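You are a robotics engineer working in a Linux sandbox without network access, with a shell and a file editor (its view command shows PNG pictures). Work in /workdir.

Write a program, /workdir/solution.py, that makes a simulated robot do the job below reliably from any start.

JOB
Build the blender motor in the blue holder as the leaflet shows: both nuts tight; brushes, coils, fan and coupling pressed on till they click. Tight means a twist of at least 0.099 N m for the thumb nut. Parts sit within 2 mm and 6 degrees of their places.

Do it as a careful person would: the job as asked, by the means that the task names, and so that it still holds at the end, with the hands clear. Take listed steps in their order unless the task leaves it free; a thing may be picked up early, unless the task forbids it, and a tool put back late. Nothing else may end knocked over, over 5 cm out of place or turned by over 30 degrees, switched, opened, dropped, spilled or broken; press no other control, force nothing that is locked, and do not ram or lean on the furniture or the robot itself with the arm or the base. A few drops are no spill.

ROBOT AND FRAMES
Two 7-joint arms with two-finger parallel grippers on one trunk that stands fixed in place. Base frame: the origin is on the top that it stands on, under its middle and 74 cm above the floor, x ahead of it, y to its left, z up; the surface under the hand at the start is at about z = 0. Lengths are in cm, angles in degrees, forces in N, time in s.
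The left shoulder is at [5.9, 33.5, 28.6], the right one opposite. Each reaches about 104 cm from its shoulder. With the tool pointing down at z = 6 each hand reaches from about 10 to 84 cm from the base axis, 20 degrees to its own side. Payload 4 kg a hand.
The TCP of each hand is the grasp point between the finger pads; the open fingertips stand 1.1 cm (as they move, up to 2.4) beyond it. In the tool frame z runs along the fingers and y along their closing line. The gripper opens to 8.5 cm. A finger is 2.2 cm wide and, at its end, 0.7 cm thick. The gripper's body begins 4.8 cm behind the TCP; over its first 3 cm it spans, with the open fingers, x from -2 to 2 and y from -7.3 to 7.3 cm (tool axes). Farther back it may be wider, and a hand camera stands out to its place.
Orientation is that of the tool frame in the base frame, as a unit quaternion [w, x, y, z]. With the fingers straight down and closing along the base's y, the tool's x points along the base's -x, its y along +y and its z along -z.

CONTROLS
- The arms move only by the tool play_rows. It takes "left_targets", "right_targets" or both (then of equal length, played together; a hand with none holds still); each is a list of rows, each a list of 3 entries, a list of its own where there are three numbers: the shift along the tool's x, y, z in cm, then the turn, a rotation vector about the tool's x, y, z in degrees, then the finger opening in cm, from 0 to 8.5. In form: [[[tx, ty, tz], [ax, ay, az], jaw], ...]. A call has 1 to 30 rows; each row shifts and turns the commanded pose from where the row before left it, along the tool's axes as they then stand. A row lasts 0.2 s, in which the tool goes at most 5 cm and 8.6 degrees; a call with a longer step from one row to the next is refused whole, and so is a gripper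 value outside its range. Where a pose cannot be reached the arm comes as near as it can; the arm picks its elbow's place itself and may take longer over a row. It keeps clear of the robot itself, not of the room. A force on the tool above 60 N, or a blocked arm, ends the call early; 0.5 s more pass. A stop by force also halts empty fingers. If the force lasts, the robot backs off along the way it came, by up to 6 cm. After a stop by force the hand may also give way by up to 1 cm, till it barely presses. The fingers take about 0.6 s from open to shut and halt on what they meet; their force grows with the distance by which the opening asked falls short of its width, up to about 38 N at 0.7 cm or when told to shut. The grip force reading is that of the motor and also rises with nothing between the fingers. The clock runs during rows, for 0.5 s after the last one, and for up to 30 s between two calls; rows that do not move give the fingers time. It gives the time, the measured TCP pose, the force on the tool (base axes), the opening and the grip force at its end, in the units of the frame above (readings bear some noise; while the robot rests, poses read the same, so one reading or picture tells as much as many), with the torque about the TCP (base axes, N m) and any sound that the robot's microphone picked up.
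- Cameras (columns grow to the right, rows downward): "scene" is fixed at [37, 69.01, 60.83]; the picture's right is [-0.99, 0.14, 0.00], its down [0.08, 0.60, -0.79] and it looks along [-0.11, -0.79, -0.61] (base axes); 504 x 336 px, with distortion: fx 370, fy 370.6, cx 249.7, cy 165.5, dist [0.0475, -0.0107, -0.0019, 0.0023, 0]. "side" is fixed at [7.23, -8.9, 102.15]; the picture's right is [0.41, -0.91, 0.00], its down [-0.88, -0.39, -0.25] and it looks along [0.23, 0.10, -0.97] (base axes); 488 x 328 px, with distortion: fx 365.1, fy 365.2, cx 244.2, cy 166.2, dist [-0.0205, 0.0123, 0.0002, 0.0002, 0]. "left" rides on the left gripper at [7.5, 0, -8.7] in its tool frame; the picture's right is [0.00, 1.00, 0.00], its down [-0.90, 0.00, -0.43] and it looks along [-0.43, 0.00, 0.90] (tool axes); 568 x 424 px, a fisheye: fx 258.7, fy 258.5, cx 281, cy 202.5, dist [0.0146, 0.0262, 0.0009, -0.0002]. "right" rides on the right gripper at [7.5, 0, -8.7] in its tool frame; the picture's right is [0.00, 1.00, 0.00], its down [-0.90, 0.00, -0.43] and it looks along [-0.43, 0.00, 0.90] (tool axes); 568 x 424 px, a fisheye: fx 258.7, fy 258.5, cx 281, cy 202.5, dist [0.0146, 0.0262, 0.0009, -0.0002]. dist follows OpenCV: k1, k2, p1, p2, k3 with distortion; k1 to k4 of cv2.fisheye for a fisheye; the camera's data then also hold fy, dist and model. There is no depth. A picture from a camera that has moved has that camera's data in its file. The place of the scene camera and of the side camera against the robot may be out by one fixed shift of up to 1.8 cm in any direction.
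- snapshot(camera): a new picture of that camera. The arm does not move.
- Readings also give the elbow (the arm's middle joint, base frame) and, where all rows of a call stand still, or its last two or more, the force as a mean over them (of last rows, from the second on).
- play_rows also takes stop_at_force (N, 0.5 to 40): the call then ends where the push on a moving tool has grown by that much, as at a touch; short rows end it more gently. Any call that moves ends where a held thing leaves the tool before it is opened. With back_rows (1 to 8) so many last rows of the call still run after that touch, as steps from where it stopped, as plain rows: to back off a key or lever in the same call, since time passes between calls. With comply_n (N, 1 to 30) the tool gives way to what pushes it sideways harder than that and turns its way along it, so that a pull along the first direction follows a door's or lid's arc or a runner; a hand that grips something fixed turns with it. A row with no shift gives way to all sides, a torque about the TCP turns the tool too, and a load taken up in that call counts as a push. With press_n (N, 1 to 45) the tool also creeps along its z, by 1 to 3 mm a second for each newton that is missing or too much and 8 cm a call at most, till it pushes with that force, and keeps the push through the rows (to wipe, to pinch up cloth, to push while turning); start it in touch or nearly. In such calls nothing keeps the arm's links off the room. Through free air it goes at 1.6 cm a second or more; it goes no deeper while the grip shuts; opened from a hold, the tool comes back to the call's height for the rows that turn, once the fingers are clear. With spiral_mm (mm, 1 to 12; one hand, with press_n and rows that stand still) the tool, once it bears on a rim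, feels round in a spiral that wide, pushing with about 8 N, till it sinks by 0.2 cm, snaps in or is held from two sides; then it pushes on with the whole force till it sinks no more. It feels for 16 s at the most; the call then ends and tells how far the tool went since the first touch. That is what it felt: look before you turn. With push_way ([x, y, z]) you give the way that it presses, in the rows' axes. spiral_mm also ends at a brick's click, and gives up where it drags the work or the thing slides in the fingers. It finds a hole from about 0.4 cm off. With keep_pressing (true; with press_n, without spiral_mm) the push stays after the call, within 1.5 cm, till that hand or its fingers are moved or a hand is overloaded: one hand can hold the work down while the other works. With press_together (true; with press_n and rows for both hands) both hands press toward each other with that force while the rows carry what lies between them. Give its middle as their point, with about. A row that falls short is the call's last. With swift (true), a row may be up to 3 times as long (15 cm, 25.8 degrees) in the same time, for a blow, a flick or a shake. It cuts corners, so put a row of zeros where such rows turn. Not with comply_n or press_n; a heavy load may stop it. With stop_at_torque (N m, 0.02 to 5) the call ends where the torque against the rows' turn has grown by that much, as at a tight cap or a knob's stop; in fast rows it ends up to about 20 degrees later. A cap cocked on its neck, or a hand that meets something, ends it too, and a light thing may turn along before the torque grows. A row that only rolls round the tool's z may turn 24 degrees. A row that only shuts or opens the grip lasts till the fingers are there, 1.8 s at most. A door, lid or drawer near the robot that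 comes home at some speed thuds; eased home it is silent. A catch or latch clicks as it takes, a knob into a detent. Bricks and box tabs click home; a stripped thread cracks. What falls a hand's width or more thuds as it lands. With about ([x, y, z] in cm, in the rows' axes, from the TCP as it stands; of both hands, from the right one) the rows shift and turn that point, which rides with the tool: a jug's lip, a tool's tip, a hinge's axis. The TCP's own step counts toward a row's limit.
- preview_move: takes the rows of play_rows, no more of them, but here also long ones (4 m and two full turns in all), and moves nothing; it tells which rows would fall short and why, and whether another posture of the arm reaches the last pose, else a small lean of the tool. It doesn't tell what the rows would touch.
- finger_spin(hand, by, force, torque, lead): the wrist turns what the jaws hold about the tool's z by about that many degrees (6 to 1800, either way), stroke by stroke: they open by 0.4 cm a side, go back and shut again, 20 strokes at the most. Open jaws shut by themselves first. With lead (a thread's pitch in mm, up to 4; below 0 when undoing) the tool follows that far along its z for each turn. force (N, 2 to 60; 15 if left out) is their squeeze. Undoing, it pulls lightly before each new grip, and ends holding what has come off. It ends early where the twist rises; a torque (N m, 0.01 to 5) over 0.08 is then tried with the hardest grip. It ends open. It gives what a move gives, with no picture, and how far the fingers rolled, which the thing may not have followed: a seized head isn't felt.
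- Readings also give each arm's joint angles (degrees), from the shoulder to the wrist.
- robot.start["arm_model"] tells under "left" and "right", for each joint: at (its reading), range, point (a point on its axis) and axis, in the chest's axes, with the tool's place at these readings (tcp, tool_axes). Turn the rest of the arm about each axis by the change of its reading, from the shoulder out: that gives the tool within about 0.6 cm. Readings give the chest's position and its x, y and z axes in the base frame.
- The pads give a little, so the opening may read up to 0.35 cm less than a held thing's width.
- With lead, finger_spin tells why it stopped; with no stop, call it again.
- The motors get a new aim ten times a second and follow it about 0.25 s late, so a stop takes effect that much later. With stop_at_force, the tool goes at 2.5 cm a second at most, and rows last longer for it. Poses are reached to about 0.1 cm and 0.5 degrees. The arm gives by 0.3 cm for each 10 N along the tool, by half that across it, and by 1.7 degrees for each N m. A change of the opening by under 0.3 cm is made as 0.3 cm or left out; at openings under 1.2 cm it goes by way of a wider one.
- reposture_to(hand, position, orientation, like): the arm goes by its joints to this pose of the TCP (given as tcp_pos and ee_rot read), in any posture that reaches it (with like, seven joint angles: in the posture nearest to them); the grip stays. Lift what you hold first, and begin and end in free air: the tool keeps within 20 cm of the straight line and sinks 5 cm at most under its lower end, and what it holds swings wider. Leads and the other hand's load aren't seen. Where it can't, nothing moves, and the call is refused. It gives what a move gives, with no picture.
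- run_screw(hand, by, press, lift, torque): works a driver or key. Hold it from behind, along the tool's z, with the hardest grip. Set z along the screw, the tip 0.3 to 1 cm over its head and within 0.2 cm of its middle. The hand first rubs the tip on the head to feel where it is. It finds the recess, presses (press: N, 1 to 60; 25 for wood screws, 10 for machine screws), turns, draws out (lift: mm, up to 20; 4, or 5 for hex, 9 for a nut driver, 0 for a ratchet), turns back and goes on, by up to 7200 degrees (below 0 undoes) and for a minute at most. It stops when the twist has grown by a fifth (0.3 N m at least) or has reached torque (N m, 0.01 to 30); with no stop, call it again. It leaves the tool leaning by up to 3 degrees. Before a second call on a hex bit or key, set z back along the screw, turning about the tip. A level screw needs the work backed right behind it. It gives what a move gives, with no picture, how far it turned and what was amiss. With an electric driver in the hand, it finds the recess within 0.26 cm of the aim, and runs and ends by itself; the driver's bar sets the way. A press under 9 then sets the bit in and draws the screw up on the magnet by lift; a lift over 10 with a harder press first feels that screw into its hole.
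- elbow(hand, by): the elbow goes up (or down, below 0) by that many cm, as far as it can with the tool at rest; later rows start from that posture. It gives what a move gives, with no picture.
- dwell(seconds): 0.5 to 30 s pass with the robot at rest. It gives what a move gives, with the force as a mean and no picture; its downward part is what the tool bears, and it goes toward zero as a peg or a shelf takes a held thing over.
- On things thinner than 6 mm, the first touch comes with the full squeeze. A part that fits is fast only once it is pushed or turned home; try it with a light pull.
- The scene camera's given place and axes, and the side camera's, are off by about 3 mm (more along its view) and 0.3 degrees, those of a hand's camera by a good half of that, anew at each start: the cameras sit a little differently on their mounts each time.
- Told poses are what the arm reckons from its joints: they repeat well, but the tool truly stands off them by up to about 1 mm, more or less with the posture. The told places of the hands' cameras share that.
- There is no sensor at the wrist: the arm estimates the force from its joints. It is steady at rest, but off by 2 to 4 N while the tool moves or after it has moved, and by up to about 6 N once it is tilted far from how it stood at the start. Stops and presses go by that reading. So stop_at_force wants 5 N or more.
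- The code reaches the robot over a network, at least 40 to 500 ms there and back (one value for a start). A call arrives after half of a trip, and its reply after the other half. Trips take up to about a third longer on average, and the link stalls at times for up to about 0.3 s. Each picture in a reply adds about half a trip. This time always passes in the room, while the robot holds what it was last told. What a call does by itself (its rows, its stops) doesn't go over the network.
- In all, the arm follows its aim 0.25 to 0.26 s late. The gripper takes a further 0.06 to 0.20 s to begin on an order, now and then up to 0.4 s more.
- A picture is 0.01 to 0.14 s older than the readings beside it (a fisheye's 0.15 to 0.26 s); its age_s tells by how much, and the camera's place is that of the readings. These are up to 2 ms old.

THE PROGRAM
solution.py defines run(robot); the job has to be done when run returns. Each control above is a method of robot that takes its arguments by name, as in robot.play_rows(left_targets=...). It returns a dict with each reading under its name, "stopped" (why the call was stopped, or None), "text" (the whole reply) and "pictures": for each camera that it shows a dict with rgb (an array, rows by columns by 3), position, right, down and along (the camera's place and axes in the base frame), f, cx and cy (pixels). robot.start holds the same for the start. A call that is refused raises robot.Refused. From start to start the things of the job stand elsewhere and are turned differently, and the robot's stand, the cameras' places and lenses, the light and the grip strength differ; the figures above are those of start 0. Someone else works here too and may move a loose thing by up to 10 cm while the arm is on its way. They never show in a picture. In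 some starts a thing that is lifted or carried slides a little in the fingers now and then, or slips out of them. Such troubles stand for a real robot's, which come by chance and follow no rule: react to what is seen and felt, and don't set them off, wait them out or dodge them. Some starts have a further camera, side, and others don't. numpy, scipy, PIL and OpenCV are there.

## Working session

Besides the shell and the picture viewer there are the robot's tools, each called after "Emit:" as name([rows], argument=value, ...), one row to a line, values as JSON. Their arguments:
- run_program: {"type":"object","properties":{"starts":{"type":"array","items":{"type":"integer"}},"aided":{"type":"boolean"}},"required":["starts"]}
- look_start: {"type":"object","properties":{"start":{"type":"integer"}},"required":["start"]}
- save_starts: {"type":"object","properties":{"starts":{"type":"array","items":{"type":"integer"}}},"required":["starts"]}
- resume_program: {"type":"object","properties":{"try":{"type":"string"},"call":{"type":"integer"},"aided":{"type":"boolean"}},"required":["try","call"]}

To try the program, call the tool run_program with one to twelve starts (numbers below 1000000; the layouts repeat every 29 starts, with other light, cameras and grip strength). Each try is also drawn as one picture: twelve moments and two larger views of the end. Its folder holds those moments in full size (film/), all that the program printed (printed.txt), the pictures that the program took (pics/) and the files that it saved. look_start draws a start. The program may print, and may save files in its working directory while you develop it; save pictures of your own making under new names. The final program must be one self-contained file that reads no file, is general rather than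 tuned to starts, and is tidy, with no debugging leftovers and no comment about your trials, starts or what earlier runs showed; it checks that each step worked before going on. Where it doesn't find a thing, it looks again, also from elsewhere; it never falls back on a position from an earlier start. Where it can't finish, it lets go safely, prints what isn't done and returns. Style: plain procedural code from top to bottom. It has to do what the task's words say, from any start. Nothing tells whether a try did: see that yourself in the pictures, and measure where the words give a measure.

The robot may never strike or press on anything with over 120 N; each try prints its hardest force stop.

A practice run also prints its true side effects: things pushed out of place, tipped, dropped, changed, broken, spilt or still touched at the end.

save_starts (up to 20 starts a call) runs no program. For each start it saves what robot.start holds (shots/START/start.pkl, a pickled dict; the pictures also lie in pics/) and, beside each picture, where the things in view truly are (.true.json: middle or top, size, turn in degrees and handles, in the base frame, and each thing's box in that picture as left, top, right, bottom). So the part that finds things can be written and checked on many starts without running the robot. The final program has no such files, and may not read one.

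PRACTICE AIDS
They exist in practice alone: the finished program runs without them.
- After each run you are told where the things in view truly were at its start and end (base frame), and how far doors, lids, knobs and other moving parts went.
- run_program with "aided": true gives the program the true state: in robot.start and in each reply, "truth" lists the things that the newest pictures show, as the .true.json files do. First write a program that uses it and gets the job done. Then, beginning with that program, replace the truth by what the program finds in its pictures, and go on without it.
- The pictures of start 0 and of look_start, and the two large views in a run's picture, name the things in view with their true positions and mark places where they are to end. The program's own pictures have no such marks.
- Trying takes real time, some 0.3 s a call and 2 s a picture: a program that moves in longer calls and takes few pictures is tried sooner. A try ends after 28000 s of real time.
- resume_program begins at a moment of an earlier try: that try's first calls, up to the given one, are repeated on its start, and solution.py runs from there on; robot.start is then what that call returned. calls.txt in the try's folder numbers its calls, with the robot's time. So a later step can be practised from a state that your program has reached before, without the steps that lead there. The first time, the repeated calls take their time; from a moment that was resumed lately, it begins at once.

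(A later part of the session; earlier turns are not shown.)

```bash
cd /workdir/dev && cat m7_grasp.py m8_look.py
```

```text
# ---------------------------------------------------------------- choosing a grip
# A grip is the frame between two faces of a part, with y along the closing line; the width there; and half the faces' size.

def across(width, breadth, bottom, top, yaw=0):
    return turn(Z, yaw) @ shift(z=(bottom + top) / 2), width, breadth, (top - bottom) / 2


def end_to_end(length, radius):
    return shift(z=length / 2) @ turn(X, 90), length, radius, radius


# A part's first grip is the one to fit it with.
GRIPS = {
    'bearing': [across(2.1, 0, 0, 0.75), end_to_end(0.75, 0.7)],
    'long spacer': [across(1.14, 0, 0, 2.0), end_to_end(2.0, 0.4)],
    'short spacer': [across(1.12, 0, 0, 1.0), end_to_end(1.0, 0.4)],
    'stator': [across(4.7, 1.0, 1.4, 3.4), across(5.6, 0, 1.4, 3.4, 90)],
    'rotor': [across(0.8, 0, 7.9, 9.85), across(2.86, 0, 2.4, 5.1)],
    'plate': [across(5.7, 0, 0, 0.4), across(5.7, 0, 0, 0.4, 90)],
    'brush': [across(1.2, 0.7, 0.5, 1.58, 90), across(1.68, 0.4, 0.7, 1.5), end_to_end(1.58, 0.25)],
    'bridge': [across(5.6, 0.7, 1.4, 1.9), across(5.76, 0, 0.4, 1.9, 90)],
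    'nut': [across(1.32, 0, 0.3, 1.4), end_to_end(1.4, 0.3)],
    'coil': [across(1.2, 0, 0.5, 2.08), end_to_end(2.08, 0.18)],
    'fan': [across(4.4, 0, 0, 1.0)],
    'coupling': [across(2.0, 0, 0, 1.05), end_to_end(1.83, 0.6)],
}
TILTS = sorted({wrap(quarter + sign * tilt) for quarter in (0, 90, 180, 270) for sign in (1, -1) for tilt in (0, 12, 22, 30, 38, 45)})
OFFSETS = (0, -0.2, 0.2, -0.45, 0.45, -0.75, 0.75)
PLAY = 0.9          # by how much the fingers stand wider than a part that they go round
BACK_OFF = 6.0      # how far from a part the hand begins its approach


def twins(kind):
    """The turns that leave a part looking the same."""
    return np.array([turn(Z, yaw) for yaw in range(0, 360, 180 if kind in TWO_FOLD else 30 if kind == 'fan' else 15)])


@lru_cache(None)
def holds(kind, number, tilt, offset):
    """The tool's poses in the part's frame, from a deep bite to a shallow one, each with the share of the faces that it covers."""
    centre, width, breadth, height = GRIPS[kind][number]
    sideways, up = np.meshgrid(np.linspace(-breadth, breadth, 5), np.linspace(-height, height, 15))
    points = apply(inverse(turn(Y, tilt) @ DOWN), np.column_stack([sideways.ravel(), 0 * up.ravel(), up.ravel()]))[:, [0, 2, 1]]
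    options = []
    for bite in np.arange(min(points[:, 1].max(), 1.2) + 0.36, -0.8, -0.12):
        pad = np.array(box(1.1, 1.75, -1, 1, DARK, offset, bite - 1.75, radius=0.5))
        covered = np.clip(-prism_depths(pad, points) / 0.25, 0, 1).mean()
        hold = centre @ turn(Y, tilt) @ DOWN @ shift(offset, 0, bite - fingertips(width))
        hand = hand_at(hold, width + 0.3)
        if covered > 0.25 and gap(hand['shape'], apply(inverse(hand['pose']), SHAPES[kind]['skin'])).min() > 0:
            options.append((hold, covered))
    return options


def approach(pose):
    return [pose @ shift(z=-BACK_OFF), pose]


def hand_fits(pose, widths, things):
    """Whether the fingers can get to this pose at the wider opening, and close there to the narrower one."""
    checks = ((0, widths[0]), (0, widths[1] + 0.2), (1, widths[1] + 0.2), (2.5, widths[1]), (BACK_OFF, widths[1]))
    return all(clearance(hand_at(pose @ shift(z=-back), width), things, 0.11) > 0.1 for back, width in checks)


def reachable(places, hold, most_lean):
    """Of a part's places, those where the tool, at this hold, points down and closes most nearly level; and how far it leans."""
    slopes = (places @ hold)[:, 2, :3]
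    leans = np.degrees(np.arccos(np.clip(-slopes[:, 2], -1, 1)))
    usable = (leans < most_lean) & (np.abs(slopes[:, 1]) < 0.6)
    usable &= np.abs(slopes[:, 1]) < np.abs(slopes[usable, 1]).min(initial=1) + 0.1
    return places[usable], leans[usable].min(initial=np.inf)


def best_stance(hand, places, options, widths, things, bound):
    """Of the places of a part, the cheapest for the hand to hold it at: its cost, the place and the deepest hold that fits."""
    stances = [best_posture(hand, approach(place @ options[0][0])) for place in places]
    best = bound, None, None
    for index in np.argsort([strain for strain, _ in stances]):
        (strain, joints), place = stances[index], places[index]
        if strain + 4 * (1 - options[0][1]) < best[0] and arm_clearance(hand, joints[-1]) > 1 and hand_fits(place @ options[-1][0], widths, things):
            depth = next(depth for depth, (hold, _) in enumerate(options) if hand_fits(place @ hold, widths, things))
            best = min(best, (strain + 4 * (1 - options[depth][1]), place, depth), key=lambda stance: stance[0])
    return best


def plan_move(part, goals, numbers, most_lean=61, offsets=OFFSETS, play=PLAY, skews=(0,)):
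    """The best way to take the part from where it lies to one of the goals with one of the grips, or None.

    A skew is a turn that the closing fingers give to the part.
    """
    kind, things, centre, ways = part['kind'], standing(part), frame(middle(part)), []
    poses = np.concatenate([centre @ turn(Z, skew) @ inverse(centre) @ part['pose'] @ twins(kind) for skew in skews])
    for number, tilt in product(numbers, TILTS) if len(goals) else ():
        direction, width = GRIPS[kind][number][0] @ turn(Y, tilt) @ DOWN, GRIPS[kind][number][1]
        (starts, first_lean), (ends, last_lean) = reachable(poses, direction, 61), reachable(np.array(goals), direction, most_lean)
        for offset in offsets if len(starts) and len(ends) else ():
            options = [(hold, covered) for hold, covered in holds(kind, number, tilt, offset)
                       if min(lowest(hand_at(places[0] @ hold, width)) for places in (starts, ends)) > 0.1]
            if options:
                ways.append((number + (first_lean + last_lean) / 12 + abs(offset), starts, ends, options, (width, width + play), (number, tilt, offset)))
    best, plan = 30.0, None
    for (cost, starts, ends, options, widths, dbg), hand in product(sorted(ways, key=lambda way: way[0]), HANDS):
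        least = 4 * (1 - options[0][1])
        if cost + 2 * least < best:
            first, start, depth = best_stance(hand, starts, options, widths, things, best - cost - least)
            if start is not None:
                second, goal, shallower = best_stance(hand, ends, options[depth:], widths, things, best - cost - first)
                if goal is not None:
                    best = cost + first + second
                    plan = {'hand': hand, 'twin': inverse(part['pose']) @ start, 'goal': goal, 'hold': options[depth + shallower][0], 'widths': widths}
                    plan['dbg'] = (best, *dbg, options[depth + shallower][1], play)  #dbg
    log('plan', kind, plan and (plan['hand'], np.array(plan['dbg']), 'to', plan['goal'][:3, 3].round(0), plan['goal'][2, :3].round(1)))  #dbg
    return plan


def easy_to_turn(part, place, things):
    """Whether a part that lies at this place can be reached with the tool leaning halfway toward its top."""
    toward_top = heading(place[:3, 2] if abs(place[2, 2]) < 0.5 else place[:3, 0])
    pose = frame(apply(place, part['shape']['middle'])) @ turn(Z, toward_top) @ turn(Y, 52) @ DOWN @ shift(z=-3.8)
    stances = [(hand, *best_posture(hand, approach(pose))) for hand in HANDS]
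    return (any(strain < 2 and arm_clearance(hand, joints[0]) > 3 for hand, strain, joints in stances)
            and all(clearance(hand_at(there, 3), things) > 0.4 for there in approach(pose)))


def free_places(part, attitude):
    """Poses in an attitude on the bare mat, with much room round them and near both the part and the holder."""
    spots, things = bench_grid(3, 1).reshape(-1, 3), standing(part)
    spots = spots[(np.abs(spots[:, :2] - [45, 0]) < [27, 40]).all(1)]
    room = np.min([gap(thing['shape'], apply(inverse(thing['pose']), spots)) - 4 * (thing['kind'] in BULKY) for thing in things], 0)
    detour = sum(np.linalg.norm(spots - middle(thing), axis=1) for thing in (part, world['holder']))
    costs, places = np.where(room > part['shape']['reach'] + 2, 0.15 * detour - np.minimum(room, 8), np.inf), []
    resting = frame(-apply(attitude, part['shape']['middle']) * [1, 1, 0] - Z * lowest({**part, 'pose': attitude})) @ attitude
    while len(places) < 36 and costs.min() < np.inf:
        spot = spots[costs.argmin()]
        turned = [shift(*spot[:2]) @ turn(Z, yaw) @ resting for yaw in range(0, 360, 30)]
        places += [place for place in turned if attitude[2, 2] > 0.5 or easy_to_turn(part, place, things)]
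        costs[np.linalg.norm(spots - spot, axis=1) < 10] = np.inf
    return places


def upright_places(part):
    """Where a part can be stood upright: the rotor in its stand, the others on the mat."""
    if part['kind'] == 'rotor':
        return list(world['stand']['pose'] @ shift(*CONTENTS['stand'][0][1:]) @ twins('rotor'))
    return free_places(part, np.eye(4))


def plan_regrip(part):
    """A move after which the part is easier to fit: stood upright, else turned toward that, else taken to where there is room."""
    numbers = range(len(GRIPS[part['kind']]))
    plan = plan_move(part, upright_places(part), numbers)
    if plan is None and part['pose'][2, 2] < -0.3:
        plan = plan_move(part, free_places(part, turn(Y, 90)) + free_places(part, turn(Y, -90)), numbers)
        plan = plan or plan_move(part, free_places(part, turn(Y, 115)) + free_places(part, turn(Y, -115)), numbers)
    if plan is None:
        places = free_places(part, max(ATTITUDES + [turn(Y, -90), turn(X, -90)], key=lambda attitude: attitude[2, :3] @ part['pose'][2, :3]))
        plan = plan_move(part, places, numbers) or plan_move(part, places, numbers, play=0.4, skews=(0, 8, -8, 16, -16))
    return plan


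# ---------------------------------------------------------------- looking for things

# Two sets of stations from which to survey the bench: ahead, aside, height, and the tool's tilt and turn.
STATIONS = [[(20, 22, 36, 0, 0), (36, 14, 36, 0, 0), (54, 22, 36, 0, 0), (70, 14, 36, 25, 0)],
            [(20, 38, 34, 0, 90), (24, 12, 30, 0, 180), (44, 34, 32, 0, 90), (44, 4, 30, 0, 180), (64, 30, 32, 15, 90), (72, 6, 30, 30, 0)]]
SEEN = 0.38         # the share of a thing's edges that must match for it to count as seen


def survey(stations):
    """Views of the whole bench, first the left hand's and then the right hand's."""
    views = []
    for hand in HANDS:
        set_jaw(hand, 8.5)
        for ahead, aside, height, tilt, yaw in stations:
            with suppress(Trouble):
                travel(hand, [shift(ahead, aside * SIDE[hand], height) @ turn(Y, -tilt) @ turn(Z, 180 - yaw * SIDE[hand]) @ DOWN])
            views.append(look(hand))
    return views


def refit(thing, views, slack, reach=8):
    """Corrects a thing's pose if its edges show in the views. Returns whether they do."""
    pose, quality = fit(thing['shape'], thing['pose'], views, slack, standing(thing), reach)
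    log('fit', thing['kind'], [v['id'] for v in views], pose[:3, 3], 'moved', (pose - thing['pose'])[:3, 3], rotation_between(thing['pose'], pose), 'q', quality)  #dbg
    if quality > SEEN:
        for part in world['things'] if thing['kind'] == 'holder' else ():
            if 'place' in part:
                part['pose'] = pose @ part['place']
        thing['pose'] = pose
    return quality > SEEN


def usual_slack(part):
    return [0.15, 0.15, 0.08, 0, 0, 4] if np.abs(part['pose'][2, :3]).max() > 0.999 else [0.15] * 3 + [3] * 3


def find_fixtures(views):
    """Finds the leaflet, the trays, the stand and the holder, and the parts that stand in them."""
    for kind in CONTENTS:
        pose, quality = find_fixture(kind, views)
        world[kind] = new_thing(kind, pose)
        world['things'].append(world[kind])
        if kind == 'leaflet':
            foot = pose @ inverse(LEANING)
            for view in views:
                view['unblocked'] = unblocked(view, [world[kind]])
            world['things'].append(new_thing('backdrop', frame(foot[:3, 3]) @ turn(Z, 90 * round(heading(foot[:3, 0]) / 90))))
        for name, *place in CONTENTS[kind]:
            part = new_thing(name, pose @ shift(*place))
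            world['things' if refit(part, views, [0.2, 0.2, 0.03, 0, 0, 3 * (name in TWO_FOLD)], 4) else 'lost'].append(part)


def vantage(spot, depths):
    """A hand, and three poses of it from which its camera sees a spot closely and from different sides."""
    options, things = [], standing()
    for hand, depth, yaw, tilt in product(HANDS, depths, range(0, 360, 30), (0, 20, -20, 35)):
        poses = [frame(spot) @ turn(Z, yaw) @ turn(Y, tilt) @ DOWN @ frame(-world['mount'][hand][:3, 3] - depth * np.array(way))
                 for way in ((-0.4, 0.5, 1), (0.15, 0, 1.1), (-0.4, -0.5, 1))]
        strain, joints = best_posture(hand, poses)
        options.append((strain + 0.4 * depth + 0.05 * abs(tilt), hand, poses, joints))
    best = 99, None, []
    for cost, hand, poses, joints in sorted(options, key=lambda option: option[0]):
        if cost >= best[0]:
            break
        cost += 4 * sum(hidden(spot[None] + 0.5 * Z, (pose @ world['mount'][hand])[:3, 3], things)[0] for pose in poses)
        if cost < best[0] and all(clearance(hand_at(pose, 8.5), things) > 1.2 and arm_clearance(hand, angles) > 1 for pose, angles in zip(poses, joints)):
            best = cost, hand, poses
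    log('vantage', spot, best[:2])  #dbg
    return best[1:]


def views_of(spot, depths=(15, 20, 26, 33)):
    """Views of a spot from different sides, as far as a hand gets there."""
    (hand, poses), views = vantage(spot, depths), []
    for index in range(len(poses)):
        with suppress(Trouble):
            set_jaw(hand, 8.5)
            travel(hand, poses[index:])
            views.append(look(hand))
    for thing in standing():
        if thing['kind'] not in BULKY and 'place' not in thing and gap(thing['shape'], apply(inverse(thing['pose']), spot)) < 3:
            refit(thing, views, [0.15, 0.15, 0.05, 0, 0, 0.5], 6)
    return views


def two_views(hand):
    """Views from a little to the side, if there is room, and from where the tool stands."""
    here, views = world['aim'][hand], []
    for back, side in product((0, 3, 6, 9), (4, -4)):
        behind, aside = here @ shift(z=-back), here @ shift(0, side, -back)
        if best_posture(hand, [here, aside])[0] < np.inf and line_is_clear(hand, behind, aside, 0.5):
            way = [behind] if back else []
            for pose in way + [aside]:
                glide(hand, pose)
            views.append(look(hand))
            for pose in way + [here]:
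                glide(hand, pose)
            break
    return views + [look(hand)]


def all_in_place(views, *but):
    """Whether the loose parts that should show well in the views do. Those that don't are forgotten."""
    gone = []
    for part in loose(*but):
        shape, pose, others = part['shape'], part['pose'], standing(part)
        near = [view for view in views if distance(view['pose'], pose) < 30
                and not hidden(shape['skin'][::9] @ pose[:3, :3].T + pose[:3, 3], view['pose'][:3, 3], others + view['hand']).mean() > 0.4
                and in_picture(view, middle(part))]
        if near:
            quality = fit(shape, pose, near, usual_slack(part), others, 5)[1]
            log('   present?', part['kind'], middle(part), len(near), quality)  #dbg
            if quality < SEEN:
                gone.append(part)
    for part in gone:
        forget(part)
    return not gone


def missing():
    """The kinds of which a part is not accounted for."""
    return list(Counter(step[0] for step in STEPS) - Counter(thing['kind'] for thing in world['things']))


def inspect(spot, views, guess=None):
    """Notes the missing part that close views show at a spot, if they show one."""
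    log_inspect(missing(), spot, views)  #dbg
    part = recognise(missing(), spot, views, guess) if views else None
    log('inspect', spot, part and (part['kind'], middle(part), part['pose'][2, :3], np.array(part['dbg'])))  #dbg
    if part is not None:
        world['things'].append(part)


def follow_up(views, centre=0 * Z, radius=np.inf):
    """Inspects the spots round a centre where the views show something like a missing part."""
    visited = []
    for kind in missing() if views else ():
        for spot in [spot for spot in likely_spots([kind], views) if np.linalg.norm(spot - centre) < radius][:6]:
            if kind in missing() and all(np.linalg.norm(spot - other) > 1.2 for other in visited):
                visited.append(spot)
                inspect(spot, views_of(spot))


def search_near():
    """Looks for each lost part where it was last seen, and round there."""
    while world['lost']:
        part = world['lost'].pop()
        spot = middle(part) if clearance(part, standing()) < 0.5 else middle(part) * [1, 1, 0] + Z
        if part['kind'] in missing():
            inspect(spot, views_of(spot), part)
        if part['kind'] in missing():
            follow_up(views_of(spot, (28, 33)), spot, 16)


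def search_bench():
    for stations in STATIONS:
        if missing():
            follow_up(survey(stations))
```

```bash
cd /workdir/dev && cat m9_job.py d_log.py
```

```text
# ---------------------------------------------------------------- handling parts

def check_grip(hand, view):
    """Measures how the part sits in the fingers."""
    part, axes = world['held'][hand], view['tool'][:3, :3]
    pose, quality = fit(part['shape'], view['tool'] @ part['in hand'], [view], [0.05, 0.015, 0.03, 0.3, 1.0, 0.3], standing(), 5, axes)
    log_grip(hand, view, pose, quality)  #dbg
    if quality > SEEN:
        part['in hand'], part['pose'] = inverse(view['tool']) @ pose, pose


def take(part, plan):
    """Picks a part up."""
    hand, (width, wide), hold = plan['hand'], plan['widths'], plan['twin'] @ plan['hold']
    set_jaw(hand, wide)
    travel(hand, approach(part['pose'] @ hold))
    glide(hand, part['pose'] @ hold @ shift(z=1.5 - BACK_OFF))
    views = two_views(hand)
    if not refit(part, views, usual_slack(part)):
        forget(part)
        raise Trouble('the %s is not where it was' % part['kind'])
    if not all_in_place(views, part):
        raise Trouble('something near the %s has moved' % part['kind'])
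    glide(hand, part['pose'] @ hold @ shift(z=-3))
    reached = glide(hand, part['pose'] @ hold, stop_at_force=8)
    if reached:
        refit(part, views + [look(hand)], np.array(usual_slack(part)) / 2, 4)
        set_jaw(hand, 0)
    if not (reached and width - 0.5 < opening(hand) < width + 0.2):
        set_jaw(hand, wide)
        draw_back(hand, -tool(hand)[:3, 2], BACK_OFF)
        forget(part)
        raise Trouble('the fingers did not get hold of the %s' % part['kind'])
    part['pose'] = part['pose'] @ plan['twin']
    part['in hand'], part['width'], part['wide'], world['held'][hand] = inverse(tool(hand)) @ part['pose'], width, wide, part
    draw_back(hand, Z, 1.5)
    check_grip(hand, look(hand))


def bring(hand, goal, host=None, short=0.0):
    """Lowers the held part to a goal, or to so much short of it. If the goal lies in a host, it follows where that is seen."""
    part, origin = world['held'][hand], host or {'pose': frame()}
    place = inverse(origin['pose']) @ goal

    def tool_at(height):
        return shift(z=height) @ origin['pose'] @ place @ inverse(part['in hand'])

    def height_left():
        return (part['pose'] - origin['pose'] @ place)[2, 3] - short

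    mouth = next((height for height in np.arange(12, 0, -0.2) if clearance({**part, 'pose': shift(z=height) @ goal}, standing(), 0.2) < 0.15), 0) + 0.4
    travel(hand, [tool_at(max(mouth + 2, 14 - goal[2, 3]) if host else 4), tool_at(0)])
    for attempt in range(3):
        glide(hand, tool_at(mouth + 0.8))
        views = two_views(hand)
        check_grip(hand, views[-1])
        if host and not refit(host, views, [0.15, 0.15, 0.1, 0.1, 0.1, 0.5]):
            raise Trouble('the %s is not where it was' % host['kind'])
        glide(hand, tool_at(mouth + 0.2))
        log('settle', (tool(hand) - world['aim'][hand])[:3, 3])  #dbg
        for feel in range(3 if attempt else 1):
            if feel:
                push(hand, 8, spiral_mm=3)
                place = frame(np.append((inverse(origin['pose']) @ part['pose'] - place)[:2, 3], 0)) @ place
            glide(hand, tool_at(short), 0.5, stop_at_force=5)
            log_truth(part)  #dbg
            log('left', (part['pose'] - origin['pose'] @ place)[:3, 3] - short * Z, 'mouth', mouth)  #dbg
            if height_left() < 0.15:
                return
        glide(hand, shift(z=mouth + 0.8 - short - height_left()) @ world['aim'][hand], 1.0)
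    raise Trouble('the %s did not go in' % part['kind'])


def push(hand, force, **options):
    """Presses straight down with a force."""
    play(hand, still(6), press_n=force, push_way=(-tool(hand)[2, :3]).tolist(), **options)
    world['aim'][hand] = frame(tool(hand)[:3, 3], world['aim'][hand][:3, :3])


def press_home(hand, part, forces):
    """Presses harder and harder till the part clicks."""
    for force in forces:
        if not world['clicked']:
            push(hand, force)
    part['fast'] = world['clicked'] or part['kind'] not in CLICKING


def let_go(hand, expected):
    """Opens the fingers, draws back and sees where the part has come to rest."""
    part, world['held'][hand] = world['held'][hand], None
    log_truth(part)  #dbg
    set_jaw(hand, part['wide'] - 0.1)
    part['pose'] = expected
    draw_back(hand, -tool(hand)[:3, 2], 4)
    see_again(hand, part)


def see_again(hand, part):
    views = two_views(hand)
    if not refit(part, views, [0.1, 0.1, 0.2, 0, 0, 3]):
        forget(part)
    log_truth(part)  #dbg
    all_in_place(views, part)


def set_down(hand, goal):
    """Leaves the held part on the mat, or the rotor in its stand."""
    in_stand = world['held'][hand]['kind'] == 'rotor' and goal[2, 2] > 0.9
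    bring(hand, goal, world['stand'] if in_stand else None, 0.04)
    let_go(hand, world['held'][hand]['pose'])


def put_aside(hand):
    """Sets down what a hand is left holding."""
    part = world['held'][hand]
    draw_back(hand, Z, 1.5)
    places = upright_places(part) if part['pose'][2, 2] > 0.9 else free_places(part, frame(axes=part['pose'][:3, :3]))
    _, goal, _ = best_stance(hand, places, [(inverse(part['in hand']), 1)], (part['width'], part['wide']), standing(), np.inf)
    if goal is None:
        raise Trouble('there is no room for the %s' % part['kind'])
    set_down(hand, goal)


def reach_over(part, height, width, yaws, sweep=0):
    """Takes a hand over a part in the motor, its fingertips at a height over the part's foot, and returns the hand."""
    things, options = standing(part), []
    for hand, yaw in product(HANDS, yaws):
        local = turn(Z, yaw) @ shift(z=height + fingertips(width)) @ DOWN
        pose = frame(part['pose'][:3, 3], world['holder']['pose'][:3, :3]) @ local
        poses = approach(pose) + [pose @ turn(Z, sweep), pose, pose @ turn(Z, -sweep)]
        options.append((best_posture(hand, poses)[0] + 50 * (not hand_fits(pose, (width, width), things)), hand, local, poses))
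    _, hand, local, poses = min(options, key=lambda option: option[0])
    set_jaw(hand, width)
    travel(hand, poses)
    glide(hand, poses[1] @ shift(z=-3.5))
    if not refit(part, two_views(hand), [0.15, 0.15, 0.15, 0, 0, 0]):
        forget(part)
        raise Trouble('the %s is not where it was' % part['kind'])
    if not glide(hand, frame(part['pose'][:3, 3], world['holder']['pose'][:3, :3]) @ local, stop_at_force=6):
        draw_back(hand, Z, 4)
        forget(part)
        raise Trouble('the fingers met something over the %s' % part['kind'])
    return hand


def push_home(part):
    """Presses a part home with the fingertips."""
    top = part['shape']['skin'][:, 2].max()
    hand = reach_over(part, top + 0.3, 1.3 if part['kind'] in ('fan', 'bearing') else 0, range(0, 360, 90))
    world['clicked'] = False
    press_home(hand, part, (10, 20, 28, 35, 42) if part['kind'] in CLICKING else (8,))
    draw_back(hand, Z, 3)
    see_again(hand, part)


def tighten(nut):
    height = max((world['holder']['pose'] - nut['pose'])[2, 3] + 9.9, 0.4)
    hand = reach_over(nut, height, 2.1, (0, 180), STROKE / 2)
    def state(r):
        t = true_of(nut, r.get('truth', []))
        return '%5.2f %s' % (r[hand + '_ft_torque'][2], t and (t['yaw'], t['foot_top_z'][0]))
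    play(hand, [((0, 0, 0), (0, 0, STROKE / 4))] * 2)
    for k in range(38):
        a = play(hand, [((0, 0, 0), (0, 0, -STROKE / 4))] * 4 + still(1))
        if k in (10, 11, 12, 35, 36, 37):
            before = tool(hand)
            r = act('finger_spin', hand=hand, by=70, force=38, torque=0.13, lead=0.8)
            log('spin', state(r), rotation_between(before, tool(hand)), (tool(hand) - before)[:3, 3], ' | '.join(l for l in r['text'].split('\n') if not l.startswith(('left_', 'right_', 'chest'))))
            left = 80 - rotation_between(before, tool(hand))[2]
            play(hand, [((0, 0, 0), (0, 0, left / 4))] * 4)
            continue
        set_jaw(hand, 0); b = world['reading']
        c = play(hand, [((0, 0, 0), (0, 0, STROKE / 4))] * 4)
        d = act('dwell', seconds=1)
        set_jaw(hand, 1.9); e = world['reading']
        log('stroke', k, *[state(r) for r in (a, b, c, d, e)])
    nut['fast'] = True
    play(hand, [((0, 0, 0), (0, 0, -STROKE / 4))] * 2 + still(1))
    world['aim'][hand] = tool(hand)
    draw_back(hand, Z, 3)
    nut['pose'] = shift(z=(world['holder']['pose'] - nut['pose'])[2, 3] + 9.0) @ nut['pose']
    see_again(hand, nut)


STROKE = 80


# ---------------------------------------------------------------- the job

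def shift_part(part):
    """Moves a part to where it is easier to take. Returns whether there is a way."""
    plan = plan_regrip(part)
    if plan:
        take(part, plan)
        set_down(plan['hand'], plan['goal'])
    return bool(plan)


def fit_part(part, place, short):
    """Takes an upright part to its place in the motor. Returns whether there is a way."""
    kind, holder = part['kind'], world['holder']
    above = shift(z=0 if kind in CLICKING else short)
    plan = plan_move(part, holder['pose'] @ above @ place @ twins(kind), [0], 33)
    if plan:
        hand, place = plan['hand'], inverse(holder['pose'] @ above) @ plan['goal']
        take(part, plan)
        world['clicked'] = False
        bring(hand, holder['pose'] @ above @ place, holder, short - above[2, 3])
        if kind in CLICKING:
            press_home(hand, part, (10, 15, 20, 25, 30))
            log('pressed', (part['pose'] - holder['pose'] @ place)[:3, 3], part['fast'])  #dbg
        settled = kind != 'nut' and part.get('fast', True)
        let_go(hand, holder['pose'] @ shift(z=0 if settled else short) @ place)
    return bool(plan)


def in_the_way(part):
    """The loose parts that lie on this part, or in the holder."""
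    return [other for other in loose(part) if np.linalg.norm((middle(other) - middle(world['holder']))[:2]) < 5
            or (separation(other, part) < 0.15 and middle(other)[2] > middle(part)[2])]


def advance(kind, place, short):
    """Does the next thing that brings a part of this kind nearer to its place. Returns whether it is there and fast."""
    for hand in HANDS:
        if world['held'][hand] is not None:
            put_aside(hand)
    search_near()
    if not any(part['kind'] == kind for part in loose()):
        search_bench()
    parts, goal = [part for part in loose() if part['kind'] == kind], world['holder']['pose'] @ place
    if not parts:
        raise Trouble('no %s was found' % kind)
    part = min(parts, key=lambda part: distance(part['pose'], goal) - 100 * part['pose'][2, 2])
    offset, upright = (part['pose'] - goal)[:3, 3], part['pose'][2, 2] > 0.94
    if upright and np.linalg.norm(offset[:2]) < 0.35 and offset[2] < 1.1:
        if offset[2] < 0.15 and part.get('fast', kind != 'nut' and kind not in CLICKING):
            part['place'] = inverse(world['holder']['pose']) @ part['pose']
            return True
        if kind in ('nut', 'bearing') + CLICKING:
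            (tighten if kind == 'nut' else push_home)(part)
            return False
    neighbours = sorted(loose(part), key=lambda other: separation(other, part))[:3]
    if not (any(shift_part(other) for other in in_the_way(part)) or (upright and fit_part(part, place, short))
            or shift_part(part) or any(shift_part(other) for other in neighbours)):
        raise Trouble('there is no way to take the %s' % kind)
    return False


def build_step(kind, position, short):
    """Fits one part, and tries again if something goes wrong. Returns whether it worked."""
    for attempt in range(15):
        log('=== step', kind, attempt, 'call', CALLS[0]); save(kind, position)  #dbg
        try:
            if advance(kind, shift(*position), short):
                return True
        except Trouble as trouble:
            print('Trying again:', trouble)
            log('TROUBLE', trouble)  #dbg
    return False


def begin(robot):
    """Raises the hands and finds the things on the bench."""
    world.update(robot=robot, reading=robot.start, things=[new_thing('trunk', frame())], lost=[], clicked=False,
                 held=dict.fromkeys(HANDS), jaw=dict.fromkeys(HANDS, 8.5))
    world['aim'] = {hand: tool(hand) for hand in HANDS}
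    world['mount'] = {hand: inverse(tool(hand)) @ camera_pose(robot.start['pictures'][hand]) for hand in HANDS}
    for hand in HANDS:
        glide(hand, raised(hand, tool(hand), 42), 4.0)
    views = survey(STATIONS[0])
    calibrate('left', views[:len(STATIONS[0])])
    calibrate('right', views[len(STATIONS[0]):])
    find_fixtures(views)
    search_near()
    follow_up(views)
    search_bench()


def run(robot):
    begin(robot)
    steps = list(STEPS)
    while steps and build_step(*steps[0]):
        steps.pop(0)
    for hand in HANDS:
        with suppress(Trouble):
            if world['held'][hand] is not None:
                put_aside(hand)
            travel(hand, [parking(hand)])
    print('Not fitted: ' + ', '.join(step[0] for step in steps) if steps else 'The motor is built.')
import pickle, time, builtins
np.set_printoptions(precision=2, suppress=True, linewidth=200)
LOG = open('log.txt', 'w')
VIEWS = []
def log(*a): builtins.print(*[round(float(x), 3) if isinstance(x, (float, np.floating)) else x for x in a], file=LOG, flush=True)
CALLS = [0]
def log_act(control, arguments, reply):
    CALLS[0] += 1
    LAST_TRUTH[0] = reply.get('truth', [])
    hand = arguments.get('hand') or ('left' if 'left_targets' in arguments else 'right')
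    extra = {k: (np.round(v, 2).tolist() if isinstance(v, (list, float)) else v) for k, v in arguments.items() if not k.endswith('_targets') and k not in ('hand', 'position', 'orientation', 'like')}
    rows = arguments.get(hand + '_targets', [])
    notes = [l for l in reply['text'].split('\n') if l and 'joints allow' not in l and not any(l.startswith(k) for k in ('clock', 'left_', 'right_', 'chest'))]
    log('   .', CALLS[0], 't%.0f' % reply['clock'], control[:4], hand[0], len(rows), extra or '', np.array(reply[hand + '_tcp_pos']), 'F', np.round(reply[hand + '_ft_force'], 0), 'w', reply[hand + '_gripper_width'], reply[hand + '_finger_force'],
        np.round(reply[hand + '_joint angles']).astype(int) if control == 'reposture_to' else '', reply['stopped'] or '', ' | '.join(notes))
def log_view(hand, view):
    CALLS[0] += 1
    view['id'] = len(VIEWS)
    VIEWS.append(view['id'])
    v = {k: view[k] for k in ('pose', 'focal', 'centre', 'dist', 'tool', 'id')}
    v['rgb'] = (view['image'] * 255).round().astype(np.uint8); v['opening'] = opening(hand); v['side'] = hand
    v['things'] = [(t['kind'], t['pose']) for t in world['things']]
    with open('views.pkl', 'ab') as f: pickle.dump(v, f)
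    log('   . view', view['id'], hand)
def things_from_truth(T):
    names = {'wound stator': 'stator', 'wound rotor': 'rotor', 'brush plate': 'plate', 'bridge bracket': 'bridge', 'shaft bearing': 'bearing', 'long spacer': 'long spacer', 'short spacer': 'short spacer', 'thumb nut': 'nut', 'carbon brush': 'brush', 'choke coil': 'coil'}
    out = []
    for t in T:
        k = names[t['name']]
        pose = frame(t['centre']) @ turn(Z, t['yaw']) @ turn(Y, t['tilt']) @ frame(-SHAPES[k]['middle'])
        if t['tilt'] == 0: pose[2, 3] = t['foot_top_z'][0]
        out.append(new_thing(k, pose))
    return out


def save(kind, place):
    d = {k: v for k, v in world.items() if k not in ('robot', 'reading')}
    shapes = [(t, t.pop('shape')) for t in world['things'] + world['lost']]
    pickle.dump((d, kind, place, len(VIEWS)), open('world%d.pkl' % CALLS[0], 'wb'))
    for t, shape in shapes: t['shape'] = shape


def restore(robot, fn):
    d, kind, place, _ = pickle.load(open(fn, 'rb'))
    world.update(d, robot=robot, reading=robot.start)
    for t in world['things'] + world['lost']: t['shape'] = SHAPES[t['kind']]
    CALLS[0] = int(fn.split('world')[-1][:-4])
    return kind, place


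def log_inspect(kinds, spot, views):
    with open('inspect.pkl', 'ab') as f: pickle.dump((kinds, spot, [v['id'] for v in views], [(t['kind'], t['pose']) for t in standing()]), f)


def true_of(part, T):
    T = [t for t in T if part['kind'].split()[-1] in t['name']]
    return min(T, key=lambda t: np.linalg.norm(t['centre'] - middle(part))) if T else None


def log_truth(part):
    t = true_of(part, LAST_TRUTH[0])
    if t: log('truth', t['name'], 'off', t['centre'] - middle(part), 'tilt', t['tilt'], 'yaw', t['yaw'], 'z', t['foot_top_z'])


def log_grip(hand, view, pose, quality):
    part, axes = world['held'][hand], view['tool'][:3, :3]
    old = view['tool'] @ part['in hand']; m = part['shape']['middle']
    wide, q = fit(part['shape'], old, [view], [0.25, 0.03, 0.25, 0.3, 4, 0.3], standing(), 12, axes)
    t = true_of(part, LAST_TRUTH[0])
    log('grip', part['kind'], view['id'], 'moved', (apply(pose, m) - apply(old, m)) @ axes, 'q', quality, '| wide', (apply(wide, m) - apply(old, m)) @ axes, (old[:3, :3] @ rotation_between(old, wide)) @ axes, 'q', q,
        *(('| true', (t['centre'] - apply(old, m)) @ axes, t['tilt']) if t else ()))


LAST_TRUTH = [[]]
```

```bash
cd /workdir/dev && cat m2_shapes.py m4_fit.py
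```

```text
# ---------------------------------------------------------------- shapes
# A shape is a set of upright prisms with rounded-rectangle outlines. Prisms of HOLE are cut out of the others.
# A prism that is not sharp only stands in for something rounder: its edges are not looked for in pictures.

HOLE, DARK, BRASS, COPPER, RED, ORANGE, BROWN, IRON, STEEL, WHITE, CREAM, BLUE, SKY, MAT = range(14)


def box(half_x, half_y, bottom, top, material, x=0.0, y=0.0, yaw=0.0, radius=0.0, sharp=True):
    return [[x, y, half_x, half_y, radius, bottom, top, np.radians(yaw), material, sharp]]


def disc(radius, bottom, top, material, x=0.0, y=0.0, sharp=True):
    return box(radius, radius, bottom, top, material, x, y, 0.0, radius, sharp)


def both(prisms):
    """The prisms and their twins half a turn round the z axis."""
    return prisms + [[-p[0], -p[1]] + p[2:] for p in prisms]


def prism_depths(prisms, points):
    """Signed distances of points from each prism."""
    x, y, half_x, half_y, radius, bottom, top, yaw = prisms[:, :8].T
    points = np.asarray(points, np.float32)
    dx, dy = points[..., 0, None] - x, points[..., 1, None] - y
    if yaw.any():
        dx, dy = dx * np.cos(yaw) + dy * np.sin(yaw), dy * np.cos(yaw) - dx * np.sin(yaw)
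    dx, dy = np.abs(dx) - (half_x - radius), np.abs(dy) - (half_y - radius)
    side = np.sqrt(np.maximum(dx, 0) ** 2 + np.maximum(dy, 0) ** 2) + np.minimum(np.maximum(dx, dy), 0) - radius
    dz = np.abs(points[..., 2, None] - (bottom + top) / 2) - (top - bottom) / 2
    return np.sqrt(np.maximum(side, 0) ** 2 + np.maximum(dz, 0) ** 2) + np.minimum(np.maximum(side, dz), 0)


def gap(shape, points):
    """Signed distance of points, in the shape's own frame, from its surface."""
    result = prism_depths(shape['solids'], points).min(-1)
    if len(shape['holes']):
        result = np.maximum(result, -prism_depths(shape['holes'], points).min(-1))
    return result


def material_at(shape, points, slack=0.0):
    """The material at points; where prisms overlap the last one counts."""
    within = prism_depths(shape['solids'], points) < slack
    last = within.shape[-1] - 1 - within[..., ::-1].argmax(-1)
    return np.where(gap(shape, points) < slack, shape['solids'][last, 8], HOLE).astype(int)


def outline(prism, spacing, fewest=6):
    """Points round a prism's outline, their outward normals, and which of them lie on a bend."""
    x, y, half_x, half_y, radius, _, _, yaw = prism[:8]
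    corners = np.array([[1, 1], [-1, 1], [-1, -1], [1, -1], [1, 1]]) * [half_x - radius, half_y - radius]
    points, angles, bends = [], [], []
    for k in range(4):
        count = max(fewest, int(radius * np.pi / 2 / spacing + 0.5)) if radius else 1
        arc = (k + (np.arange(count) + 0.5) / count) * np.pi / 2
        points.append(corners[k] + radius * np.stack([np.cos(arc), np.sin(arc)], 1))
        count_side = int(np.ceil(np.linalg.norm(corners[k + 1] - corners[k]) / spacing - 1e-3))
        side = np.full(count_side, (k + 1) * np.pi / 2)
        along = (np.arange(count_side)[:, None] + 0.5) / max(count_side, 1)
        points.append(corners[k] + along * (corners[k + 1] - corners[k]) + radius * np.stack([np.cos(side), np.sin(side)], 1))
        angles += [arc, side]
        bends += [np.full(count, np.pi / 4 / count if radius else np.pi), np.zeros(count_side)]
    points, angles = np.concatenate(points), np.concatenate(angles) + yaw
    points = apply(shift(x, y) @ turn(Z, np.degrees(yaw)), np.column_stack([points, np.zeros(len(points))]))
    return points, np.stack([np.cos(angles), np.sin(angles), 0 * angles], 1), np.concatenate(bends)


def faces(shape, prism, spacing):
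    """Points spread evenly over the bare faces of one of a shape's prisms: rows of point, normal and material."""
    x, y, half_x, half_y, _, bottom, top, yaw = prism[:8]
    across, along, up = (np.linspace(low, high, 2 * int((high - low) / spacing + 0.6) + 1)[1::2]
                         for low, high in ((-half_x, half_x), (-half_y, half_y), (bottom, top)))
    grid = apply(shift(x, y) @ turn(Z, np.degrees(yaw)), np.stack(np.meshgrid(across, along, [0]), -1).reshape(-1, 3))
    grid = grid[prism_depths(prism[None], grid + Z * (bottom + top) / 2)[:, 0] < 0]
    rim, outward, _ = outline(prism, spacing, 1)
    points = np.concatenate([grid + top * Z, grid + bottom * Z] + [rim + z * Z for z in up])
    normals = np.concatenate([0 * grid + Z, 0 * grid - Z] + [outward] * len(up)) * (-1 if prism[8] == HOLE else 1)
    material = material_at(shape, points - 0.02 * normals)
    keep = (gap(shape, points + 0.02 * normals) > 0) & (material != HOLE) & ((material == prism[8]) | (prism[8] == HOLE))
    return np.column_stack([points, normals, material])[keep]


def make_shape(prisms, spacing=0.12):
    """A shape with points along its edges: rows of point, tangent, normal, and how far off profile it may be seen."""
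    prisms = np.array(prisms, np.float32)
    shape = {'solids': prisms[prisms[:, 8] != HOLE], 'holes': prisms[prisms[:, 8] == HOLE]}
    edges, skin = [], []
    for number, prism in enumerate(prisms.astype(float)):
        points, normals, bends = outline(prism, spacing)
        bottom, top = prism[5:7]
        rounded = bends < 1
        for z in np.unique(prisms[:, 5:7][(prisms[:, 5:7] >= bottom) & (prisms[:, 5:7] <= top)]) if prism[8] == HOLE else (bottom, top):
            rim, out = points[rounded] + z * Z, normals[rounded]
            around = np.stack([material_at(shape, rim + 0.02 * (a * out + b * Z)) for a, b in ((1, 1), (1, -1), (-1, -1), (-1, 1))], 1)
            filled = (around > 0).sum(1)
            seam = (filled > 1) & (filled < 4) & (around.max(1) != np.where(around > 0, around, 99).min(1))
            keep = ((filled == 1) | seam) & bool(prism[9])
            edges.append(np.column_stack([rim, np.cross(Z, out), out, np.tile([1.0, number], (len(rim), 1))])[keep])
            skin.append(rim[filled == 1])
        if prism[8] == HOLE:
            continue
        count = max(1, int((top - bottom) / spacing))
        for z in bottom + (top - bottom) * (np.arange(count) + 0.5) / count:
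            wall = points + z * Z
            bare = (gap(shape, wall + 0.03 * normals) > 0.015) & (gap(shape, wall - 0.03 * normals) < 0)
            keep = bare & (bends > 0) & bool(prism[9])
            edges.append(np.column_stack([wall, np.tile(Z, (len(wall), 1)), normals, np.sin(np.minimum(bends, np.pi / 2)), np.full(len(wall), number)])[keep])
            skin.append(wall[bare & (bends > 0)])
    shape['edges'], shape['skin'] = np.concatenate(edges), np.concatenate(skin)
    shape['faces'] = np.concatenate([faces(shape, prism, 1.5 * spacing) for prism in prisms.astype(float)])
    shape['rims'] = [np.concatenate([outline(prism, 8 * spacing, 3)[0] + z * Z for z in prism[5:7]]) for prism in shape['solids'].astype(float)]
    low, high = shape['skin'].min(0), shape['skin'].max(0)
    shape['middle'], shape['half'] = (low + high) / 2, (high - low) / 2
    shape['reach'] = np.linalg.norm(shape['skin'] - shape['middle'], axis=1).max()
    return shape


# ---------------------------------------------------------------- fitting a shape's edges to pictures

GAMMA = 2.2


def middle(thing):
    return apply(thing['pose'], thing['shape']['middle'])


def hidden(points, eye, things):
    """Which points lie behind one of the things, seen from eye."""
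    result = np.zeros(len(points), bool)
    ways, lengths = unit(eye - points), np.linalg.norm(eye - points, axis=1)
    for thing in things:
        if thing.get('kind') == 'backdrop':
            continue
        shape, offset, to_local = thing['shape'], middle(thing) - points, inverse(thing['pose'])
        along = np.maximum((offset * ways).sum(1), 0)
        index = np.flatnonzero(~result & (np.linalg.norm(offset - along[:, None] * ways, axis=1) < shape['reach']))
        gone, end = np.maximum(along - shape['reach'], 0.06), np.minimum(along + shape['reach'], lengths - 3)
        while len(index):
            room = gap(shape, apply(to_local, points[index] + gone[index, None] * ways[index]))
            result[index] = room < -0.012
            gone[index] += np.maximum(room, np.minimum(0.06 + 0.15 * gone[index], 0.25))
            index = index[~result[index] & (gone[index] < end[index])]
    return result


def in_picture(view, points):
    pixels = project(view, points)
    height, width = view['image'].shape[:2]
    inside = (pixels > 4).all(-1) & (pixels < [width - 5, height - 5]).all(-1)
    return inside & (np.linalg.norm(pixels - view['centre'], axis=-1) < 1.05 * view['focal'][0])


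def visible_edges(shape, pose, view, others):
    """The shape's edge points that the view shows."""
    eye = view['pose'][:3, 3]
    edges = shape['edges']
    facing = (unit(apply(inverse(pose), eye) - edges[:, :3]) * edges[:, 6:9]).sum(1)
    edges = edges[np.abs(facing) <= edges[:, 9]]
    points = apply(pose, edges[:, :3])
    keep = in_picture(view, points) & (np.abs((unit(eye - points) * (edges[:, 3:6] @ pose[:3, :3].T)).sum(1)) < 0.95)
    keep[keep] = ~hidden(points[keep], eye, [{'shape': shape, 'pose': pose}] + others + view['hand'])
    return edges[keep]


def edge_profiles(view, points, tangents, reach):
    """Pixels and normals of edge points, and how steeply the picture changes across them, every half pixel."""
    pixels = project(view, points)
    along = unit(project(view, points + 0.02 * tangents) - pixels)
    across = along[:, ::-1] * [1, -1]
    offsets = np.arange(-reach - 1, reach + 1.01, 0.5)[:, None, None] * across[:, None, None]
    lines = pixels[:, None, None] + offsets + np.array([[-0.8], [0], [0.8]]) * along[:, None, None]
    light = (np.maximum(sample(view['image'], lines), 0) ** GAMMA).mean(2)
    steepness = np.linalg.norm(light[:, 2:] - light[:, :-2], axis=-1)
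    return pixels, across, steepness / (GAMMA * (light.mean((1, 2))[:, None] + 0.01) ** (1 - 1 / GAMMA))


def nearest_steps(profiles):
    """For each profile the offset in pixels of its likeliest step, and how clear that is."""
    before, here, after = profiles[:, :-2], profiles[:, 1:-1], profiles[:, 2:]
    offsets = (np.arange(here.shape[1]) - here.shape[1] // 2) / 2
    merit = np.where((here >= before) & (here > after), np.sqrt(here) * np.exp(-(offsets / offsets[-1]) ** 2), 0)
    pick = np.arange(len(profiles)), merit.argmax(1)
    bend = np.minimum(before[pick] - 2 * here[pick] + after[pick], -1e-6)
    offsets = offsets[pick[1]] + np.clip(0.25 * (before[pick] - after[pick]) / bend, -0.25, 0.25)
    return offsets, (merit[pick] > 0) * here[pick] ** 2 / (here[pick] ** 2 + 0.025 ** 2)


def best_trial(slopes, profiles, slack):
    """Of many small moves, the one that puts most edge points on steps."""
    stride, centre = len(slopes) // 500 + 1, profiles.shape[1] // 2
    slopes, profiles = slopes[::stride], profiles[::stride]
    peaks = np.pad((profiles / (maximum_filter1d(profiles, 7) + 0.025)) ** 2, ((0, 0), (1, 1)))
    random, step = np.random.default_rng(0), np.zeros((1, 6))
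    for spread in (1.3, 0.5, 0.2):
        trials = np.concatenate([step, np.repeat(step, 1500 // len(step), 0) + spread * slack * random.normal(size=(1500, 6))])
        columns = np.clip(np.rint(2 * trials @ slopes.T).astype(int) + centre + 1, 0, 2 * centre + 2)
        scores = peaks[np.arange(len(peaks)), columns].mean(1) - 0.004 * ((trials / slack) ** 2).sum(1)
        step = trials[np.argsort(-scores)[:10]]
    return step[0]


def fit(shape, pose, views, slack, others=(), reach=8, axes=np.eye(3)):
    """Moves the shape till its edges lie on those in the views. Returns the pose and the share of edges that match.

    slack tells how far it is expected to be off, along the given axes and then round them; reach is the same in pixels.
    """
    slack = np.concatenate([slack[:3], np.radians(slack[3:])]) + 1e-5
    pivot, start, total = apply(pose, shape['middle']), pose, np.zeros(6)
    for stage, reach in enumerate((reach, 2, 1.5, 1.5)):
        if stage < 2:
            seen = [(view, visible_edges(shape, pose, view, list(others))) for view in views]
            seen = [(view, edges) for view, edges in seen if len(edges) > 8]
            if not seen:
                return start, 0.0
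        slopes, profiles = [], []
        for view, edges in seen:
            points = apply(pose, edges[:, :3])
            pixels, across, profile = edge_profiles(view, points, edges[:, 3:6] @ pose[:3, :3].T, reach)
            gradient = np.stack([((project(view, points + 1e-3 * axis) - pixels) * across).sum(1) for axis in axes.T], 1) * 1e3
            slopes.append(np.hstack([gradient, np.cross((points - pivot) @ axes, gradient)]))
            profiles.append(profile)
        slopes, profiles = np.concatenate(slopes), np.concatenate(profiles)
        if stage == 0:
            step = best_trial(slopes, profiles, slack)
        else:
            (offsets, clear), step = nearest_steps(profiles), np.zeros(6)
            for scale in reach * np.array([0.6, 0.4, 0.3, 0.3]):
                weighted = slopes.T * clear / (1 + ((offsets - slopes @ step) / scale) ** 2) ** 2
                step = np.linalg.solve(weighted @ slopes + np.diag(slack ** -2), weighted @ offsets - total / slack ** 2)
        total += step
        pose = frame(pivot + axes @ total[:3]) @ turn(axes @ total[3:], np.degrees(1)) @ frame(-pivot) @ start
    return pose, np.mean(clear * np.exp(-((offsets - slopes @ step) / 0.8) ** 2))
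```

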